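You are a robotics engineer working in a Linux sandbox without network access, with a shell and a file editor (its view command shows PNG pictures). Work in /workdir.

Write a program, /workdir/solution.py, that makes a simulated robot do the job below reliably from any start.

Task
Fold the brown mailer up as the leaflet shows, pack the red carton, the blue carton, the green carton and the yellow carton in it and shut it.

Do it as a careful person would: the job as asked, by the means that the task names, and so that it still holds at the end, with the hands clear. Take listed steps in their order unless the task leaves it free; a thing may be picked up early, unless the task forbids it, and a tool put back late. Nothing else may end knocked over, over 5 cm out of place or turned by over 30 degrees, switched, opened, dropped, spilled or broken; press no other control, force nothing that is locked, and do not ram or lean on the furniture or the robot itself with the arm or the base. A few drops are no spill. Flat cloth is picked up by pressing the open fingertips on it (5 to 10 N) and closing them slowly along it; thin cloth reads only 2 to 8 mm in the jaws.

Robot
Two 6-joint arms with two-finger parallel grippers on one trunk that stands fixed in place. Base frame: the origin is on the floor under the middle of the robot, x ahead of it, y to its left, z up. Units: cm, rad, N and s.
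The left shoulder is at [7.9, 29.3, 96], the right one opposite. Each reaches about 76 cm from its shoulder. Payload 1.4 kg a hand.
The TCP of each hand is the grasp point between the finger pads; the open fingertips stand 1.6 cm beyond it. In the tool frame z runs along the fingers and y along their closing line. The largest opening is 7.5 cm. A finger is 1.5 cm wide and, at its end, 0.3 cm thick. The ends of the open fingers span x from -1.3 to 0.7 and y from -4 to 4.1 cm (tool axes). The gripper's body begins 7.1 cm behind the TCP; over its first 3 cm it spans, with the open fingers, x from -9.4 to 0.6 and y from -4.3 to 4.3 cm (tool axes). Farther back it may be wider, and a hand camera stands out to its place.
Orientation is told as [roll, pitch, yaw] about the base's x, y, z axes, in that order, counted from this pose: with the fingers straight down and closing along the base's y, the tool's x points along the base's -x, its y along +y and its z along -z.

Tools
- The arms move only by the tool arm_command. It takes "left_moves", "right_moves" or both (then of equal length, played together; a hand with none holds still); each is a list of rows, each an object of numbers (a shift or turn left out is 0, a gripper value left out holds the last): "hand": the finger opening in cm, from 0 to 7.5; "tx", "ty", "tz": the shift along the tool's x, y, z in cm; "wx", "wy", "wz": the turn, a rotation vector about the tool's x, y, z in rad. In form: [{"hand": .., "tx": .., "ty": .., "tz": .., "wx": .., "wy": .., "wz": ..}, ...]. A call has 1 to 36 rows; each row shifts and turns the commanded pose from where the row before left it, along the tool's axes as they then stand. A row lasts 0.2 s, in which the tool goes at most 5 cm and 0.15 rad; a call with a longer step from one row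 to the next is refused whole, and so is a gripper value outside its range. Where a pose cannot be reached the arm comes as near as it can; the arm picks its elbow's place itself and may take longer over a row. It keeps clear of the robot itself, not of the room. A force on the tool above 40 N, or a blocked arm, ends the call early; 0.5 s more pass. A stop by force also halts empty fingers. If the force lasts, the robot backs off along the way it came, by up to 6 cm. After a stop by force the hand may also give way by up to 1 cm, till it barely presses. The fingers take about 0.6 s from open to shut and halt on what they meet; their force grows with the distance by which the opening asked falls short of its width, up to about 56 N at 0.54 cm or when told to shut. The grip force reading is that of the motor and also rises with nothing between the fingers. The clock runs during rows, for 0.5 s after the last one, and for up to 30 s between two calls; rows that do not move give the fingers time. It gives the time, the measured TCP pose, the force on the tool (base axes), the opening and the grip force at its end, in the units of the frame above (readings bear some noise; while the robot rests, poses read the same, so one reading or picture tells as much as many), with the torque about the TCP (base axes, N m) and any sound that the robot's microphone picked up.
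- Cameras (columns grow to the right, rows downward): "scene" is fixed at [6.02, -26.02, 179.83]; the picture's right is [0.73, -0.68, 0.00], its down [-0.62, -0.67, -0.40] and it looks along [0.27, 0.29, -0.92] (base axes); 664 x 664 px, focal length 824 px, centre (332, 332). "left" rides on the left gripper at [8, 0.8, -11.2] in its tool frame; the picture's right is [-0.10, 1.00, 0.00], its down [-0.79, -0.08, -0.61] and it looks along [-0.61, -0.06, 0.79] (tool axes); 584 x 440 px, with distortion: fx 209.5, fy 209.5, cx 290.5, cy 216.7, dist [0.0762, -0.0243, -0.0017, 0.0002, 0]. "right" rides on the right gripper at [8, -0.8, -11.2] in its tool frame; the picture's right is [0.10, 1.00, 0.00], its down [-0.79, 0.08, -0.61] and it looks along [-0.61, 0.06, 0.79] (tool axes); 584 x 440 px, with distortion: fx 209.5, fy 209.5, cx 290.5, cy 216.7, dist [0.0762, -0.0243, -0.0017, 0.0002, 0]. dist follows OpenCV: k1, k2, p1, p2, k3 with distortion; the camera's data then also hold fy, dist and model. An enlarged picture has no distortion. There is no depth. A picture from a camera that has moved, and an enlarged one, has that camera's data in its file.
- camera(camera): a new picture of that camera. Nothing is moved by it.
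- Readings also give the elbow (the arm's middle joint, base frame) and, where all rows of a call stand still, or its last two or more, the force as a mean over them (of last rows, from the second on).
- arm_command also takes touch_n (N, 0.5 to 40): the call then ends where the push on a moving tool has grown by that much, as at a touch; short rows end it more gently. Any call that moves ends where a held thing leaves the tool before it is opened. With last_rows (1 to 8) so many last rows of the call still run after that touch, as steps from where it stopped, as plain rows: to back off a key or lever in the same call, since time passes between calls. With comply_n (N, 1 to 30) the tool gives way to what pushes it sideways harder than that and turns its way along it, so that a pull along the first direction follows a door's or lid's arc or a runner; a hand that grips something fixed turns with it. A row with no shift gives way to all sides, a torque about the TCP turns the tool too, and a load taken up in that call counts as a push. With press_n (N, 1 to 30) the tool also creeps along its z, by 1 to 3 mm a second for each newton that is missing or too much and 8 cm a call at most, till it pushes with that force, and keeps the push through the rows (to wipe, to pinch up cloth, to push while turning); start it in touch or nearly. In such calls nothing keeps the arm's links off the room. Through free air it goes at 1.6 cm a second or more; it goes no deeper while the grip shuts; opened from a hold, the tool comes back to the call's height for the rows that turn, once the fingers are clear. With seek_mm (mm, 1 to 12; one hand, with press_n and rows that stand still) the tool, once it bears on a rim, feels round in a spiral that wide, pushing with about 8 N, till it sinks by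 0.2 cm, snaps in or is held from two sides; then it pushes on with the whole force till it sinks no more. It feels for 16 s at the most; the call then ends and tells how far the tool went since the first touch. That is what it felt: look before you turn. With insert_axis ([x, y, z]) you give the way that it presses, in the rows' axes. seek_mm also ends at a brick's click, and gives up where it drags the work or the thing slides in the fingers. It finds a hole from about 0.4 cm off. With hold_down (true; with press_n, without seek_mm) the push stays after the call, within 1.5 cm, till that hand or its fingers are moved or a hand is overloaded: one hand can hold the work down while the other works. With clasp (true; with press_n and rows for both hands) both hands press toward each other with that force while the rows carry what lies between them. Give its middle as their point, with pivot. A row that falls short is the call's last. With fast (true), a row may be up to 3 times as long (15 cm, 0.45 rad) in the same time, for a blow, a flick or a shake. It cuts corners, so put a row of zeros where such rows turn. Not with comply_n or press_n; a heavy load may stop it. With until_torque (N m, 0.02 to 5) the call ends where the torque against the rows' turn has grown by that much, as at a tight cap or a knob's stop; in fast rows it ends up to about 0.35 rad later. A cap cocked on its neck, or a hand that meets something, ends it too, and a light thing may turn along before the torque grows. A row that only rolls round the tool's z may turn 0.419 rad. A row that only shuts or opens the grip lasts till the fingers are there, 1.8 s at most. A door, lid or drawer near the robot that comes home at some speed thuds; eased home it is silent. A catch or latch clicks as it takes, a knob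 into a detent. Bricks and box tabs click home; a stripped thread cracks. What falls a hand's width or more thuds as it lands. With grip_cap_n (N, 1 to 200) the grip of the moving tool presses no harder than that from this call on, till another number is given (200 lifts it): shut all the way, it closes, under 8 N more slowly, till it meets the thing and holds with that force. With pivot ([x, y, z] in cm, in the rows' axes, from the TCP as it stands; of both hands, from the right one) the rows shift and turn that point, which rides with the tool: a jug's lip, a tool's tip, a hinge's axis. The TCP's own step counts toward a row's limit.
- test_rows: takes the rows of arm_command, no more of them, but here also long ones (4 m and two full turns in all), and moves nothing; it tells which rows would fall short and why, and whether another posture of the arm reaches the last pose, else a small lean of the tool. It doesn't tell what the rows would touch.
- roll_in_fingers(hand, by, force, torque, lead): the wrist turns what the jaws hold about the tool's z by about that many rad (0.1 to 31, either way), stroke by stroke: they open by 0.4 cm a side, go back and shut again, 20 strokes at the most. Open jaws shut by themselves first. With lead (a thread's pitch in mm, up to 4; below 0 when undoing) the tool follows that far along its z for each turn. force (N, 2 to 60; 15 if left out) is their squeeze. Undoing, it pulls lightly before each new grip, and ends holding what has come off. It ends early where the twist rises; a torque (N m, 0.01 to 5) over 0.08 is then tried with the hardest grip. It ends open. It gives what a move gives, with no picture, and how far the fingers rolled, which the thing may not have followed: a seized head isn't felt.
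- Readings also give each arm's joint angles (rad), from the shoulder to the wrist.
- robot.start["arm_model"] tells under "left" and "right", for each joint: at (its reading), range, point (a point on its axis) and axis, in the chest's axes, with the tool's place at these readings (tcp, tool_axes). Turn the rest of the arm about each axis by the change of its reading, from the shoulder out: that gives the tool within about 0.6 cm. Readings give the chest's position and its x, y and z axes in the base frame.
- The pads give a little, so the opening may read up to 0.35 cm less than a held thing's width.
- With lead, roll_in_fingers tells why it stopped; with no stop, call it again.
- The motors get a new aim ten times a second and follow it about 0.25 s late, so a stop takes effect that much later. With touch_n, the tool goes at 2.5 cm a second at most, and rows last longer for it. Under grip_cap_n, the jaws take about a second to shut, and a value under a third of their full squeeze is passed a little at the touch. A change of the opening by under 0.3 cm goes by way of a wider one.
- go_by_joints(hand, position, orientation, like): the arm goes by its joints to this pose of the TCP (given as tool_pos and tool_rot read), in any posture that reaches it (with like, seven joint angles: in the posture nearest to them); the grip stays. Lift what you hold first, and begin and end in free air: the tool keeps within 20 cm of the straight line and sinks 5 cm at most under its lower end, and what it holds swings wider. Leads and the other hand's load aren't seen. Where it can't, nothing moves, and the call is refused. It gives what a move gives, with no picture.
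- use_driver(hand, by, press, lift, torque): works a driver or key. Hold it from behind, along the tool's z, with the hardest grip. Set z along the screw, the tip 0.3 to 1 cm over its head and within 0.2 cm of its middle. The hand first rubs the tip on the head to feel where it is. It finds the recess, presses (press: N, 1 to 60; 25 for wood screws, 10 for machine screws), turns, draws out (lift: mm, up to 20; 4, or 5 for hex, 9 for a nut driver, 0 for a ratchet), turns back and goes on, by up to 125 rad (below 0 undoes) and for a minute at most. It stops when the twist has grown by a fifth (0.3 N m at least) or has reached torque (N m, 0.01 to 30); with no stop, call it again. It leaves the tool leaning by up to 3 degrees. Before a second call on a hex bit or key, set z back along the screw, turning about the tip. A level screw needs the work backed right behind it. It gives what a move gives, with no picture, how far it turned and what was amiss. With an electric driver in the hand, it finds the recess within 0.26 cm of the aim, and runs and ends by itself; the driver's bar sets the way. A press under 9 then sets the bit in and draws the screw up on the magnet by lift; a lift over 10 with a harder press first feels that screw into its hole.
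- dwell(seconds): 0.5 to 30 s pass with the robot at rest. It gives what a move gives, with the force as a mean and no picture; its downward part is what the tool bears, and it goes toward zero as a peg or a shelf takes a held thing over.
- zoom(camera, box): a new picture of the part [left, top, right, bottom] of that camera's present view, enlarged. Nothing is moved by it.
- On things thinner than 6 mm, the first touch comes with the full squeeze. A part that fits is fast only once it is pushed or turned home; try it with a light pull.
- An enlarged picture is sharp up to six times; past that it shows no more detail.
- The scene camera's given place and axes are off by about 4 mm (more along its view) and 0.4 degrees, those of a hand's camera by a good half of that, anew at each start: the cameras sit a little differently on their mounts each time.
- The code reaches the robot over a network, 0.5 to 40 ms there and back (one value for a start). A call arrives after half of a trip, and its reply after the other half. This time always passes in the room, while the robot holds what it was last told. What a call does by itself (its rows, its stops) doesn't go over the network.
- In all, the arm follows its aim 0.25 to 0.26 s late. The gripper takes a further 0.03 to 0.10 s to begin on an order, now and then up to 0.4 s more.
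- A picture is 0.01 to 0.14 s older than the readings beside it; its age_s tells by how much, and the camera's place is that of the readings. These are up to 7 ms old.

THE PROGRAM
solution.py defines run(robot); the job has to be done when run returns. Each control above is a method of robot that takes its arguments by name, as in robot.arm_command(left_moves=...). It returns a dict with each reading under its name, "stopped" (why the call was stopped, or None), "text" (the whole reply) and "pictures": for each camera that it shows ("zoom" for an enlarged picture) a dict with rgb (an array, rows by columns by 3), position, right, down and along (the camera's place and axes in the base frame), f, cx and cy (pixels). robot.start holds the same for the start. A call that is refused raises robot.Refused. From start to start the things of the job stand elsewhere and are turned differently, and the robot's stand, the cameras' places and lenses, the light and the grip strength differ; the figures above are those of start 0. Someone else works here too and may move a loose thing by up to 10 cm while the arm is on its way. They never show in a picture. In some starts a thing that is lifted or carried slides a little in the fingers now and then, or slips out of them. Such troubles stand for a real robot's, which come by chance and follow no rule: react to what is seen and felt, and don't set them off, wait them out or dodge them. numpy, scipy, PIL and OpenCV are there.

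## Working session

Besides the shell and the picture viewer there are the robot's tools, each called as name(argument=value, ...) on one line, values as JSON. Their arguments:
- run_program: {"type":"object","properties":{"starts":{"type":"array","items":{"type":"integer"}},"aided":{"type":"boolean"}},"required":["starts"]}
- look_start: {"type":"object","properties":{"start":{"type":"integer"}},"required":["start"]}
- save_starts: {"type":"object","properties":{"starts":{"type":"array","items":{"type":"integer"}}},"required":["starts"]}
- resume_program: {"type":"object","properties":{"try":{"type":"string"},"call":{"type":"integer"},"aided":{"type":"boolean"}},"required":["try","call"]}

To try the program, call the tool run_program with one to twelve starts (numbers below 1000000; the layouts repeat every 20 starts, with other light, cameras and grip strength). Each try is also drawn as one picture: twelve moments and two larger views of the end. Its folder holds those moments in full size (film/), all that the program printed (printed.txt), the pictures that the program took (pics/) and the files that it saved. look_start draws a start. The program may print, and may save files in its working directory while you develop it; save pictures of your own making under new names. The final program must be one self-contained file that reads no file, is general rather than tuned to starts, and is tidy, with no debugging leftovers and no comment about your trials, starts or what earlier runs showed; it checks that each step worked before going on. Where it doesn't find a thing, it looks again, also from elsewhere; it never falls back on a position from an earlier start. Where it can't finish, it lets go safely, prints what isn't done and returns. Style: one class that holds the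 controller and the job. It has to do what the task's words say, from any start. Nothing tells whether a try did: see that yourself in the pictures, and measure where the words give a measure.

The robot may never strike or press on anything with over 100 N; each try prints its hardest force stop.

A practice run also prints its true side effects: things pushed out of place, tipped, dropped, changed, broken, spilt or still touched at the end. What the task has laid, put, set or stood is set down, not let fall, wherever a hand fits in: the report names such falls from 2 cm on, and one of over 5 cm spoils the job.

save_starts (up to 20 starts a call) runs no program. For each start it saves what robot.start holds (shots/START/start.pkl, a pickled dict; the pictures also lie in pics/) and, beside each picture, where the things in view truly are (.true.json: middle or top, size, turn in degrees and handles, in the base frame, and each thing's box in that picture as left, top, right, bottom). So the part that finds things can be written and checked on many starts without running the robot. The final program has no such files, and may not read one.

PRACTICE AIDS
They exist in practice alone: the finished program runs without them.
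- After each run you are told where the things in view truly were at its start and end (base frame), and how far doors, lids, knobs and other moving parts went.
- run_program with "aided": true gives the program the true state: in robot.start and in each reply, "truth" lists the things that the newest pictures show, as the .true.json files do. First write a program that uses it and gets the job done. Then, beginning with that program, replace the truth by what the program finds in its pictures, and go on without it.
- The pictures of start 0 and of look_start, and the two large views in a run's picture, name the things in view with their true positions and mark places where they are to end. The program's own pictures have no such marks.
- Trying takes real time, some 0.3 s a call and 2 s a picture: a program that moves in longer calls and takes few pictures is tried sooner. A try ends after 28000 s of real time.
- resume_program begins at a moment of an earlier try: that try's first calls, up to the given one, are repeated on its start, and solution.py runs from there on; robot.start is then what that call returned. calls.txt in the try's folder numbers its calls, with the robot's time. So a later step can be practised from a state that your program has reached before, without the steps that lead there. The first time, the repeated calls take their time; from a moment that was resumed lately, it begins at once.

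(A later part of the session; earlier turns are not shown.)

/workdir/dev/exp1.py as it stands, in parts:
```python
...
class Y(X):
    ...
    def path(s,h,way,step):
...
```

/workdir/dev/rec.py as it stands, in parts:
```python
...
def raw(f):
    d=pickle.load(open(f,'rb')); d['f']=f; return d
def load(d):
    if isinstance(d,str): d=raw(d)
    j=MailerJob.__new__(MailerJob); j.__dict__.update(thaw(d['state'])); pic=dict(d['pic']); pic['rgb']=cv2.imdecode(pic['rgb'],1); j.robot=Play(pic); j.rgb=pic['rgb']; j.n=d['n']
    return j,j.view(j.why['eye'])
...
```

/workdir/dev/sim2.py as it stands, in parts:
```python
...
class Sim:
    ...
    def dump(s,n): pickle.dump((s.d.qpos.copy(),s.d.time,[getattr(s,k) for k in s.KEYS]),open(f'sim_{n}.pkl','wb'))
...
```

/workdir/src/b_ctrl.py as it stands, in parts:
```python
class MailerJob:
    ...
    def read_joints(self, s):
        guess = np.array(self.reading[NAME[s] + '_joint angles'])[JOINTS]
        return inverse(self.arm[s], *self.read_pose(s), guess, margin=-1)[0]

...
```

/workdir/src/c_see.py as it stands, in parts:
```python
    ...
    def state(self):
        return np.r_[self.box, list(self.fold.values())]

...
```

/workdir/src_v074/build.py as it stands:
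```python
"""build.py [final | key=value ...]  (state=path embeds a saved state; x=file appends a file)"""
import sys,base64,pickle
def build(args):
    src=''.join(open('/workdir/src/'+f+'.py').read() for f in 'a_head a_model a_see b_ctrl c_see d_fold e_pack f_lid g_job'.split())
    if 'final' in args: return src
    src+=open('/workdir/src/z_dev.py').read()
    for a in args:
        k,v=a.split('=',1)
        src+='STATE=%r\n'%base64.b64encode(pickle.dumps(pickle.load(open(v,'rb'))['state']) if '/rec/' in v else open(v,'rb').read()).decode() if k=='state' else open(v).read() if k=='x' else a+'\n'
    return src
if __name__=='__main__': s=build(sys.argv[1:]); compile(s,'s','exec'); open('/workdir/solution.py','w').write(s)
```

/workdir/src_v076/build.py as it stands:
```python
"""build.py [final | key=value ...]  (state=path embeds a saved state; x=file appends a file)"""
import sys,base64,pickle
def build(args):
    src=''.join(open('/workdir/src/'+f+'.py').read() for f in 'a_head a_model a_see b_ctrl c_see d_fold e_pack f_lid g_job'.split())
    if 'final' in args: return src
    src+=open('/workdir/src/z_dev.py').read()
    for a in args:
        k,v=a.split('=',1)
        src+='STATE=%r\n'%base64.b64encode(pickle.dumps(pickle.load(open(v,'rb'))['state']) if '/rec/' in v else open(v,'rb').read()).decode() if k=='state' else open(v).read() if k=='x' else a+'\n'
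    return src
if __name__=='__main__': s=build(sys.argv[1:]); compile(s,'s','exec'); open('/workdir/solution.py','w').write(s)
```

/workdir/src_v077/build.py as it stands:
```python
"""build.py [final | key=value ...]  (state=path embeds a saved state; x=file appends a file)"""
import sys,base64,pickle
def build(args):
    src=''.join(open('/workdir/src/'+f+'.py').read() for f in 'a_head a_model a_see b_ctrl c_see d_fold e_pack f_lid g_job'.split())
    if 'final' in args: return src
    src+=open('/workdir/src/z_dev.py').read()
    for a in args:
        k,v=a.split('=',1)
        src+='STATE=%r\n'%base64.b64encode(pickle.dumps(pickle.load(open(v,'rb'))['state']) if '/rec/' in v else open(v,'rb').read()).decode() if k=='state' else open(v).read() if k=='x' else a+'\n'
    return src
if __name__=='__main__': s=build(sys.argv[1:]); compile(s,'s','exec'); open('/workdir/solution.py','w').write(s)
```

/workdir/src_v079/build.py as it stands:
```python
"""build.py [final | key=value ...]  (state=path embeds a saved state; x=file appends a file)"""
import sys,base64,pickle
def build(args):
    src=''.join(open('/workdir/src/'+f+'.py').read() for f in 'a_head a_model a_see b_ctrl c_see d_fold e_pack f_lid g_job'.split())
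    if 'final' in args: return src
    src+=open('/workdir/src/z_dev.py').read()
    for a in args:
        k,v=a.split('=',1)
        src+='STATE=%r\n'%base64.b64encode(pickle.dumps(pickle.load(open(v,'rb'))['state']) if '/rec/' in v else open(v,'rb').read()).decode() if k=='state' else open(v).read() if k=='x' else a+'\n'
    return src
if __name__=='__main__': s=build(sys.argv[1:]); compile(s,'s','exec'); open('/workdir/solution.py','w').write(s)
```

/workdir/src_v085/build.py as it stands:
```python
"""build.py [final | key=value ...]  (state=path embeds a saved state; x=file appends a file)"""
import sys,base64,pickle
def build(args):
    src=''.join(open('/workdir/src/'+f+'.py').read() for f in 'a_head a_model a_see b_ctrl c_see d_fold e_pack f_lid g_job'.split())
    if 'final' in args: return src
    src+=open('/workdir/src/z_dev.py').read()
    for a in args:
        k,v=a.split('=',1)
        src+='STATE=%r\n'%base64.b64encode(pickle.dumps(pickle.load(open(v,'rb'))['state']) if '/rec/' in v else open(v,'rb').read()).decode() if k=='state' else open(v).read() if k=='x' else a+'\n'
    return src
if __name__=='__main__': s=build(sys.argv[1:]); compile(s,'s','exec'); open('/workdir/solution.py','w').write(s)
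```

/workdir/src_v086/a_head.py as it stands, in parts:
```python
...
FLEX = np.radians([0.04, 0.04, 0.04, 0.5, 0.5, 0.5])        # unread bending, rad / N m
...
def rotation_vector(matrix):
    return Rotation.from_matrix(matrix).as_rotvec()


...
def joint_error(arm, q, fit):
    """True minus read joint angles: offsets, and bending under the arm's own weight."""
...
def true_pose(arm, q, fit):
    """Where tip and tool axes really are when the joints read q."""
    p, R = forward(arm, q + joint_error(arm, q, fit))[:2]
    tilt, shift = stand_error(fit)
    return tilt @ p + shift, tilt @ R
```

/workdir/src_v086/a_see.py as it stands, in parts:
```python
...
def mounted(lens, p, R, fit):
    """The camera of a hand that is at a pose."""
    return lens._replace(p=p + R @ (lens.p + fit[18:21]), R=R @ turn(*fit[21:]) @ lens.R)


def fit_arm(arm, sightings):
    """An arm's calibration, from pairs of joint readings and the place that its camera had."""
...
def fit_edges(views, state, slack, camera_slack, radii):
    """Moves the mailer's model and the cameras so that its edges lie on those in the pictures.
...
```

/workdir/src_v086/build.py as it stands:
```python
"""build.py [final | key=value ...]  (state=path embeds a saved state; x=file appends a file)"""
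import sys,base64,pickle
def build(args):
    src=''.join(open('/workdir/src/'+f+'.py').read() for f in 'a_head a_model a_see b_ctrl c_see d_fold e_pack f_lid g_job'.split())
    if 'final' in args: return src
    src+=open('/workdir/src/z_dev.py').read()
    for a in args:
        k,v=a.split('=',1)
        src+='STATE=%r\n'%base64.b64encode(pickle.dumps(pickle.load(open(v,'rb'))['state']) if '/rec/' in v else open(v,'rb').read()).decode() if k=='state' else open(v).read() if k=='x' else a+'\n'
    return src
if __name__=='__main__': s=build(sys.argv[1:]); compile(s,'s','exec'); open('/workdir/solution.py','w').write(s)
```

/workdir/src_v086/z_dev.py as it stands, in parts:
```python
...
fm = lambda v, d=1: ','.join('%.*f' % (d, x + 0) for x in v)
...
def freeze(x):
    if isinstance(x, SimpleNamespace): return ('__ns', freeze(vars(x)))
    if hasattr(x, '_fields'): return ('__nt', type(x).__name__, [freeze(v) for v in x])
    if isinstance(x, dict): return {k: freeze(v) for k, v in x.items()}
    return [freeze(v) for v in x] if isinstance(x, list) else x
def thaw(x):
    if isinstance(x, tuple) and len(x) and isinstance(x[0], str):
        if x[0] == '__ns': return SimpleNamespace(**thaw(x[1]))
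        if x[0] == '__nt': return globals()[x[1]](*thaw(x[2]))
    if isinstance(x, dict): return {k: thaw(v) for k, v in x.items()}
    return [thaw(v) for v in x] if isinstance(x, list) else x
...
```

```bash
cd /workdir/dev && cat > sights.py <<'EOF'
"sights.py PATTERN : recomputes the calibration sightings of runs -> /tmp/sights/RUN.pkl"
from rec import *
import os
from multiprocessing import Pool
def one(d):
    out='/tmp/sights/'+os.path.basename(d)+'.pkl'
    if os.path.exists(out): return
    S={1:[],-1:[]}; A={}
    for f in sorted(glob.glob(d+'/rec/00[0-7]*.pkl')):
        r=raw(f)
        if r['state']['why']['who'][0]!='calibrate': continue
        j,v=load(r); s=j.why['eye']
        _,(v,),((m,n),)=fit_edges([v],j.state(),0*j.state(),(2,6),(4,3,2,1.4,1,.6,.4,.4))
        if m>max(.85*n,70): S[s].append((j.read_joints(s),v.camera,r['n'],m,n)); A[s]=j.arm[s]
    pickle.dump(freeze(dict(S={s:[list(x) for x in S[s]] for s in S},A=A,box=j.box)),open(out,'wb'))
if __name__=='__main__':
    os.makedirs('/tmp/sights',exist_ok=True); Pool(2).map(one,[d for p in sys.argv[1:] for d in glob.glob('/workdir/runs/%s_*'%p)])
EOF
time python3 sights.py 086 088 085 079; cat > /tmp/res.py <<'EOF'
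import sys; sys.path.insert(0,'/workdir/dev')
from rec import *
D=thaw(pickle.load(open('/tmp/sights/%s.pkl'%sys.argv[1],'rb'))); s=int(sys.argv[2]); arm=D['A'][s]; S=D['S'][s]; arm.fit=np.zeros(24)
for _ in range(4): arm.fit=fit_arm(arm,[x[:2] for x in S])
print(fm(arm.fit))
for q,seen,n,m,k in S:
    p,R=true_pose(arm,q,arm.fit); c=mounted(arm.lens,p,R,arm.fit); W=seen.R@c.R.T
    print(n,m,k,'q',fm(q,2),'tq',fm((joint_error(arm,q,np.zeros(24))/FLEX)[3:],2),'e',fm(seen.p+W@(p-c.p)-p,2),fm(np.degrees(rotation_vector(W)),2),'p',fm(p,0))
EOF
python3 /tmp/res.py 088_start211 1; python3 /tmp/res.py 086_start174 1
```

```text
-0.7,0.6,-1.7,6.2,-1.0,1.0,-0.0,-0.0,0.0,0.0,-0.3,0.0,1.3,0.4,-0.1,0.2,0.1,-0.8,0.2,-0.2,0.5,0.1,-0.0,0.0
6 169 172 q 0.19,0.77,1.02,1.23,1.06,0.21 tq 0.40,0.32,-0.00 e 0.11,-0.00,0.08 -0.11,-0.39,0.02 p 47,13,93
8 120 127 q 0.09,0.64,1.80,0.27,0.83,0.62 tq 0.85,0.41,-0.00 e -0.05,0.00,0.11 -0.01,-0.13,-0.04 p 48,13,83
10 115 115 q 0.29,1.06,0.83,1.01,1.10,0.40 tq 0.60,0.29,-0.00 e -0.51,0.21,-0.29 0.34,0.91,0.11 p 52,7,83
12 128 129 q 0.53,0.96,0.85,1.02,1.59,0.54 tq 0.72,-0.01,-0.00 e -0.05,-0.11,0.13 0.06,0.04,-0.10 p 50,3,85
14 148 150 q 0.58,0.37,1.72,0.60,1.70,1.23 tq 0.93,-0.08,-0.00 e 0.03,0.06,-0.02 -0.08,-0.02,-0.08 p 43,5,88
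16 135 138 q 0.80,0.85,1.09,0.94,2.04,0.80 tq 0.64,-0.29,-0.00 e 0.12,-0.19,0.17 -0.12,-0.13,-0.00 p 45,-0,85
18 144 145 q 0.67,0.83,0.81,1.20,1.64,-0.14 tq 0.70,-0.04,-0.00 e 0.06,-0.17,-0.02 -0.05,-0.20,0.01 p 45,3,92
20 117 118 q 0.77,1.02,0.79,1.09,1.70,-0.86 tq 0.60,-0.08,-0.00 e 0.21,0.02,0.17 -0.16,0.01,0.21 p 47,-1,84
22 129 131 q 0.91,0.37,2.11,0.02,1.93,-0.83 tq 1.20,-0.19,-0.00 e 0.01,0.14,-0.21 -0.07,0.21,-0.09 p 40,4,83
24 151 153 q 0.60,0.19,2.02,0.40,1.44,-1.70 tq 1.06,0.08,0.00 e -0.04,-0.02,-0.07 -0.12,-0.35,0.13 p 43,9,88
26 122 126 q 0.49,0.99,0.82,1.18,1.20,-1.05 tq 0.45,0.24,-0.00 e -0.25,0.15,-0.18 0.45,0.49,-0.24 p 49,5,84
28 202 231 q 0.01,0.65,1.75,0.63,0.54,-1.56 tq 0.35,0.56,-0.00 e 0.07,-0.06,0.14 -0.03,0.04,0.04 p 47,17,83
30 157 167 q 0.36,0.29,2.22,-0.07,1.01,-1.01 tq 1.24,0.27,-0.00 e 0.01,0.02,-0.06 -0.14,-0.18,-0.10 p 44,10,83
32 150 152 q 0.30,0.74,1.32,0.76,1.01,-0.35 tq 0.71,0.33,-0.00 e 0.19,-0.06,0.17 -0.12,-0.38,-0.15 p 49,9,85
34 153 158 q 0.05,0.50,1.74,0.57,0.82,0.05 tq 0.70,0.43,-0.00 e 0.10,0.02,-0.12 -0.03,-0.18,0.17 p 45,16,88
0.1,-0.1,0.6,-0.7,0.5,-2.0,0.0,0.0,0.0,0.0,-0.2,0.0,0.2,-0.5,0.4,0.2,-0.9,0.2,-0.3,0.0,0.2,-0.2,-0.1,0.0
6 149 150 q 0.26,0.36,1.67,0.95,1.07,0.30 tq 0.46,0.31,-0.00 e -0.01,0.06,0.02 0.06,-0.01,-0.01 p 37,11,92
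8 141 145 q 0.12,0.38,2.23,0.16,0.81,0.72 tq 0.76,0.43,-0.00 e -0.04,-0.02,0.03 -0.04,-0.09,-0.08 p 36,11,84
10 98 99 q 0.35,0.91,1.15,1.12,1.06,0.43 tq 0.11,0.32,-0.00 e -0.01,-0.01,0.04 0.04,-0.16,0.12 p 42,5,84
12 120 121 q 0.63,0.90,0.98,1.26,1.55,0.66 tq 0.18,0.02,-0.00 e -0.03,-0.05,0.06 0.20,0.13,0.04 p 40,1,85
14 151 153 q 0.73,0.18,1.92,0.72,1.71,1.42 tq 0.73,-0.09,-0.00 e 0.05,0.07,0.04 0.13,0.11,-0.04 p 33,3,89
16 135 137 q 0.94,0.64,1.36,1.05,2.02,1.00 tq 0.34,-0.28,0.00 e 0.05,-0.01,0.03 0.13,0.08,0.30 p 35,-2,87
18 142 143 q 0.78,0.70,1.03,1.35,1.61,0.03 tq 0.30,-0.02,0.00 e -0.06,-0.00,0.02 -0.03,-0.12,0.02 p 36,1,92
20 81 91 q 0.88,1.05,0.74,1.45,1.63,-0.65 tq -0.01,-0.04,-0.00 e -0.04,-0.04,-0.08 0.07,-0.22,0.42 p 37,-2,84
22 129 130 q 1.11,0.09,2.05,0.53,1.98,-0.59 tq 0.95,-0.24,0.00 e 0.06,-0.03,-0.05 -0.00,0.10,-0.27 p 30,2,92
24 143 152 q 0.75,-0.01,2.23,0.49,1.46,-1.50 tq 0.91,0.06,0.00 e -0.00,0.09,0.03 -0.00,-0.06,0.30 p 33,7,89
26 111 114 q 0.58,0.70,1.35,1.04,1.16,-0.92 tq 0.28,0.26,-0.00 e 0.07,-0.01,-0.08 -0.17,0.15,-0.57 p 39,3,84
30 152 165 q 0.46,0.07,2.50,-0.07,1.04,-0.86 tq 1.17,0.27,0.00 e 0.04,-0.06,0.03 0.04,0.08,-0.14 p 34,9,83
32 146 148 q 0.36,0.49,1.75,0.66,0.99,-0.23 tq 0.58,0.35,-0.00 e -0.04,-0.07,0.01 0.00,-0.17,-0.14 p 39,8,85
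34 143 146 q 0.05,0.26,2.10,0.56,0.78,0.11 tq 0.52,0.46,-0.00 e -0.02,0.08,-0.09 -0.16,0.09,0.10 p 35,15,88multiprocessing.pool.RemoteTraceback: 
"""
Traceback (most recent call last):
  File "/workdir/dev/sights.py", line 15, in one
    pickle.dump(freeze(dict(S={s:[list(x) for x in S[s]] for s in S},A=A,box=j.box)),open(out,'wb'))
                                                                             ^
UnboundLocalError: cannot access local variable 'j' where it is not associated with a value
"""

The above exception was the direct cause of the following exception:

Traceback (most recent call last):
  File "/workdir/dev/sights.py", line 17, in <module>
    os.makedirs('/tmp/sights',exist_ok=True); Pool(2).map(one,[d for p in sys.argv[1:] for d in glob.glob('/workdir/runs/%s_*'%p)])
                                              ~~~~~~~~~~~^^^^^^^^^^^^^^^^^^^^^^^^^^^^^^^^^^^^^^^^^^^^^^^^^^^^^^^^^^^^^^^^^^^^^^^^^^
UnboundLocalError: cannot access local variable 'j' where it is not associated with a value

real	0m31.468s
user	0m47.775s
sys	0m1.747s
```

```bash
cd /workdir/dev && ls /tmp/sights | wc -l; python3 /tmp/res.py 086_start170 1; python3 /tmp/res.py 085_start91 1 | cut -c1-130;  python3 /tmp/res.py 088_start211 -1 | cut -c1-130; sed -n 1,18p ../runs/088_start211/log.txt | cut -c1-110
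```

```text
32
-0.9,1.0,0.4,4.5,-0.5,-0.6,0.0,-0.0,-0.1,0.0,-0.4,0.0,1.1,0.5,0.4,0.4,-0.6,-0.8,-0.0,0.0,0.4,-0.3,0.3,0.0
6 155 156 q 0.07,0.68,1.18,1.22,1.05,0.08 tq 0.30,0.33,-0.00 e 0.15,0.04,0.03 -0.11,-0.36,-0.07 p 46,19,92
8 127 130 q -0.04,0.60,1.86,0.39,0.78,0.47 tq 0.66,0.45,-0.00 e 0.04,-0.01,0.14 0.09,-0.13,-0.05 p 45,18,84
10 126 127 q 0.21,1.06,0.83,1.19,1.09,0.27 tq 0.28,0.30,-0.00 e -0.48,0.11,-0.26 0.20,0.88,0.06 p 50,12,84
12 124 126 q 0.47,0.96,0.86,1.18,1.57,0.48 tq 0.43,-0.00,-0.00 e -0.07,-0.06,0.01 -0.01,0.26,-0.16 p 48,8,85
14 143 143 q 0.48,0.24,1.89,0.57,1.65,1.16 tq 0.93,-0.05,-0.00 e 0.02,0.03,-0.06 -0.04,-0.10,0.07 p 41,10,89
16 144 146 q 0.74,0.63,1.47,0.76,2.01,0.76 tq 0.67,-0.27,-0.00 e 0.11,0.01,0.04 -0.10,-0.14,0.10 p 43,5,85
18 158 161 q 0.59,0.74,0.96,1.26,1.61,-0.18 tq 0.50,-0.03,-0.00 e -0.01,-0.21,0.10 0.22,-0.17,0.05 p 44,8,92
20 121 124 q 0.70,1.03,0.77,1.29,1.67,-0.86 tq 0.27,-0.07,0.00 e 0.11,0.07,0.07 -0.04,0.08,0.26 p 46,5,84
22 131 133 q 0.84,0.21,2.33,-0.06,1.87,-0.86 tq 1.22,-0.16,0.00 e -0.01,0.08,-0.13 -0.10,0.18,0.04 p 38,10,83
24 138 139 q 0.47,0.06,2.16,0.43,1.37,-1.80 tq 1.01,0.11,0.00 e -0.01,0.00,-0.09 -0.04,-0.14,0.11 p 41,14,89
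26 143 143 q 0.40,0.85,1.07,1.14,1.19,-1.14 tq 0.32,0.25,-0.00 e 0.09,-0.04,0.11 0.07,-0.12,-0.18 p 47,10,85
30 161 179 q 0.20,0.22,2.28,0.05,0.92,-1.15 tq 1.08,0.33,-0.00 e -0.04,0.01,-0.02 -0.15,-0.18,-0.01 p 42,16,83
32 144 148 q 0.19,0.67,1.45,0.80,0.98,-0.46 tq 0.55,0.36,-0.00 e 0.07,-0.04,0.11 -0.08,-0.31,-0.14 p 47,15,85
34 157 163 q -0.10,0.50,1.75,0.73,0.78,-0.13 tq 0.44,0.46,-0.00 e 0.07,0.02,-0.03 -0.08,-0.04,-0.01 p 43,22,88
-1.2,0.5,-1.4,6.4,-1.2,0.6,0.0,-0.0,-0.0,-0.0,-0.3,0.0,1.8,0.3,-0.3,0.3,0.0,-1.0,0.1,-0.0,0.6,-0.1,0.0,0.0
6 166 168 q 0.18,0.82,0.94,1.27,1.06,0.21 tq 0.38,0.32,-0.00 e 0.03,-0.05,-0.04 0.01,-0.32,-0.10 p 48,13,92
8 118 122 q 0.09,0.64,1.80,0.27,0.82,0.63 tq 0.86,0.41,-0.00 e -0.06,-0.05,0.06 0.04,-0.01,-0.05 p 48,13,83
10 117 118 q 0.29,1.05,0.83,1.00,1.10,0.42 tq 0.61,0.29,-0.00 e -0.32,0.19,-0.06 0.12,0.50,0.14 p 53,7,84
12 127 129 q 0.54,0.97,0.85,1.02,1.59,0.55 tq 0.72,-0.01,-0.00 e -0.03,-0.02,0.11 0.11,0.04,0.01 p 50,3,85
14 152 153 q 0.59,0.38,1.69,0.63,1.70,1.24 tq 0.93,-0.08,-0.00 e 0.03,0.04,0.00 -0.07,0.12,0.01 p 44,5,89
16 134 136 q 0.80,0.85,1.09,0.94,2.04,0.80 tq 0.64,-0.29,-0.00 e 0.13,-0.15,0.11 -0.01,-0.11,0.10 p 46,-0,85
18 142 142 q 0.67,0.83,0.80,1.20,1.64,-0.14 tq 0.72,-0.04,-0.00 e 0.02,-0.12,-0.05 -0.05,-0.07,-0.06 p 46,2,92
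20 116 117 q 0.77,1.01,0.81,1.08,1.70,-0.86 tq 0.60,-0.08,0.00 e 0.19,0.07,0.05 -0.05,0.11,0.14 p 48,-0,84
22 129 131 q 0.91,0.36,2.12,0.02,1.93,-0.82 tq 1.20,-0.18,0.00 e -0.05,0.05,-0.14 -0.18,-0.07,-0.20 p 41,4,83
24 153 154 q 0.59,0.19,2.01,0.41,1.44,-1.70 tq 1.05,0.08,0.00 e -0.01,0.01,-0.00 -0.11,-0.21,0.09 p 44,9,88
26 124 127 q 0.49,0.99,0.83,1.18,1.20,-1.05 tq 0.44,0.24,-0.00 e -0.18,0.07,-0.12 0.35,0.24,-0.21 p 49,5,84
28 201 231 q 0.01,0.65,1.74,0.64,0.54,-1.57 tq 0.34,0.56,-0.00 e 0.06,-0.04,0.12 0.06,0.06,-0.05 p 48,17,82
30 155 165 q 0.36,0.29,2.22,-0.07,1.02,-1.01 tq 1.24,0.27,-0.00 e 0.01,0.02,-0.03 -0.16,-0.04,-0.14 p 44,10,83
32 150 151 q 0.30,0.75,1.31,0.76,1.01,-0.35 tq 0.70,0.34,-0.00 e 0.12,-0.05,0.11 -0.08,-0.20,-0.18 p 49,9,85
34 153 157 q 0.04,0.51,1.74,0.58,0.81,0.05 tq 0.68,0.43,-0.00 e 0.09,0.03,-0.13 -0.08,-0.02,0.15 p 46,16,88
0.1,0.4,-0.1,-2.3,0.6,3.1,0.0,-0.0,-0.0,-0.0,-0.2,-0.0,-1.4,-0.3,0.5,-0.2,-0.2,-0.5,-0.1,-0.2,0.6,0.0,-0.2,0.1
41 152 153 q 0.26,0.82,0.94,1.22,1.07,0.30 tq 0.46,0.32,0.00 e 0.05,0.01,0.03 0.08,-0.08,0.04 p 47,-9,93
43 131 134 q 0.17,0.73,1.64,0.41,0.82,0.68 tq 0.75,0.42,0.00 e -0.04,0.05,-0.03 -0.14,0.13,0.05 p 47,-9,84
45 105 105 q 0.33,1.11,0.76,1.01,1.07,0.48 tq 0.61,0.31,0.00 e 0.01,-0.11,0.04 -0.12,0.04,-0.29 p 52,-3,84
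47 114 115 q 0.57,1.02,0.79,1.00,1.55,0.54 tq 0.76,0.01,0.00 e -0.10,0.12,-0.05 0.01,0.08,0.10 p 50,2,85
49 145 146 q 0.62,0.57,1.38,0.88,1.68,1.22 tq 0.72,-0.07,0.00 e 0.04,0.00,-0.01 -0.24,-0.10,-0.12 p 43,-0,90
51 138 139 q 0.81,1.04,0.74,1.15,2.01,0.73 tq 0.55,-0.27,-0.00 e -0.02,-0.14,0.05 0.05,0.14,0.01 p 45,4,85
53 150 152 q 0.68,0.88,0.75,1.17,1.61,-0.18 tq 0.77,-0.03,-0.00 e -0.03,0.10,-0.07 0.04,0.04,0.02 p 46,2,92
55 112 113 q 0.77,1.05,0.77,1.05,1.66,-0.94 tq 0.67,-0.06,-0.00 e 0.02,-0.05,-0.00 0.15,0.08,-0.25 p 48,4,84
57 123 125 q 0.90,0.53,1.84,0.26,1.89,-0.88 tq 1.02,-0.18,-0.00 e 0.01,-0.04,-0.01 -0.06,0.17,-0.11 p 40,0,84
59 122 123 q 0.62,0.39,1.78,0.59,1.41,-1.72 tq 0.84,0.10,-0.00 e 0.09,-0.07,0.01 -0.06,-0.01,-0.16 p 43,-5,88
61 137 140 q 0.51,1.02,0.78,1.12,1.17,-1.03 tq 0.56,0.25,-0.00 e -0.02,0.06,0.05 -0.05,-0.05,0.10 p 50,-1,85
65 166 176 q 0.41,0.45,1.99,0.11,1.01,-1.01 tq 1.09,0.30,-0.00 e -0.03,0.08,0.06 0.06,-0.18,0.13 p 44,-6,83
67 147 152 q 0.34,0.99,0.90,1.05,0.98,-0.35 tq 0.52,0.36,0.00 e -0.03,0.07,0.04 0.07,-0.31,0.14 p 49,-5,85
69 154 161 q 0.12,0.66,1.53,0.71,0.80,0.10 tq 0.57,0.45,0.00 e 0.04,-0.08,-0.10 0.14,-0.06,-0.02 p 46,-12,87
1 2 park l @26.0,44.0,23.0 e0.0,-0.1,0.1 F-3,-2,-2 w7.52  box 43.8,0.8,14.0/0
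2 4 park r @26.0,44.0,23.0 e-0.0,-0.3,-0.1 F-3,-1,-2 w7.50  box 43.8,0.8,14.0/0
  blank 43.25,0.73,13.28 box 43.8,0.8,14.0/0 leaflet [70.11  1.23]
4 7 park r @-27.1,39.6,23.0 e-0.1,-0.2,-0.1 F-2,-1,-1 w7.50  box 43.3,0.7,13.3/0
5 10 calibrate l @6.6,10.3,17.8 e-0.1,-0.3,0.0 F-1,0,0 w7.52  box 43.3,0.7,13.3/0
7 12 calibrate l @6.1,10.5,9.5 e-0.0,0.1,-0.2 F2,0,1 w7.52  box 43.3,0.7,13.3/0
9 14 calibrate l @9.7,3.8,9.2 e0.3,-0.2,0.0 F-5,2,-0 w7.52 STRAIN9 box 43.3,0.7,13.3/0
11 16 calibrate l @6.7,-0.2,10.5 e-0.2,0.2,-0.2 F4,-5,0 w7.52 STRAIN11 box 43.3,0.7,13.3/0
13 18 calibrate l @0.6,3.2,15.6 e-0.0,0.2,-0.2 F3,-3,-1 w7.52  box 43.3,0.7,13.3/0
15 20 calibrate l @1.2,-1.3,10.7 e-0.1,-0.0,0.1 F-4,7,-0 w7.52  box 43.3,0.7,13.3/0
17 23 calibrate l @2.8,1.0,18.1 e-0.3,0.2,-0.2 F5,-7,2 w7.52 STRAIN7 box 43.3,0.7,13.3/0
19 26 calibrate l @3.5,-2.1,10.1 e0.1,-0.2,0.1 F-2,1,0 w7.52 STRAIN12 box 43.3,0.7,13.3/0
21 28 calibrate l @-2.4,3.5,9.8 e-0.1,0.1,-0.3 F2,-3,-0 w7.52  box 43.3,0.7,13.3/0
23 30 calibrate l @1.7,7.6,14.5 e-0.0,0.0,-0.1 F-1,1,-2 w7.52  box 43.3,0.7,13.3/0
25 33 calibrate l @6.5,2.4,10.5 e-0.2,0.2,-0.1 F-6,5,-0 w7.52  box 43.3,0.7,13.3/0
27 35 calibrate l @7.5,14.7,8.6 e-0.1,0.2,-0.1 F1,0,2 w7.52  box 43.3,0.7,13.3/0
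29 37 calibrate l @2.8,8.9,9.5 e-0.1,-0.1,-0.3 F3,-2,-0 w7.52  box 43.3,0.7,13.3/0
31 40 calibrate l @7.0,6.6,11.0 e-0.0,0.1,0.0 F-6,3,-0 w7.52  box 43.3,0.7,13.3/0
```

```bash
cd /workdir && python3 src/build.py final && cmp solution.py solution_v087.txt && echo same && wc solution.py && ls runs | tail -5
```

```text
same
 1918 12187 99035 solution.py
087_start218
087_start219
087_start220
087_start233
088_start211
```

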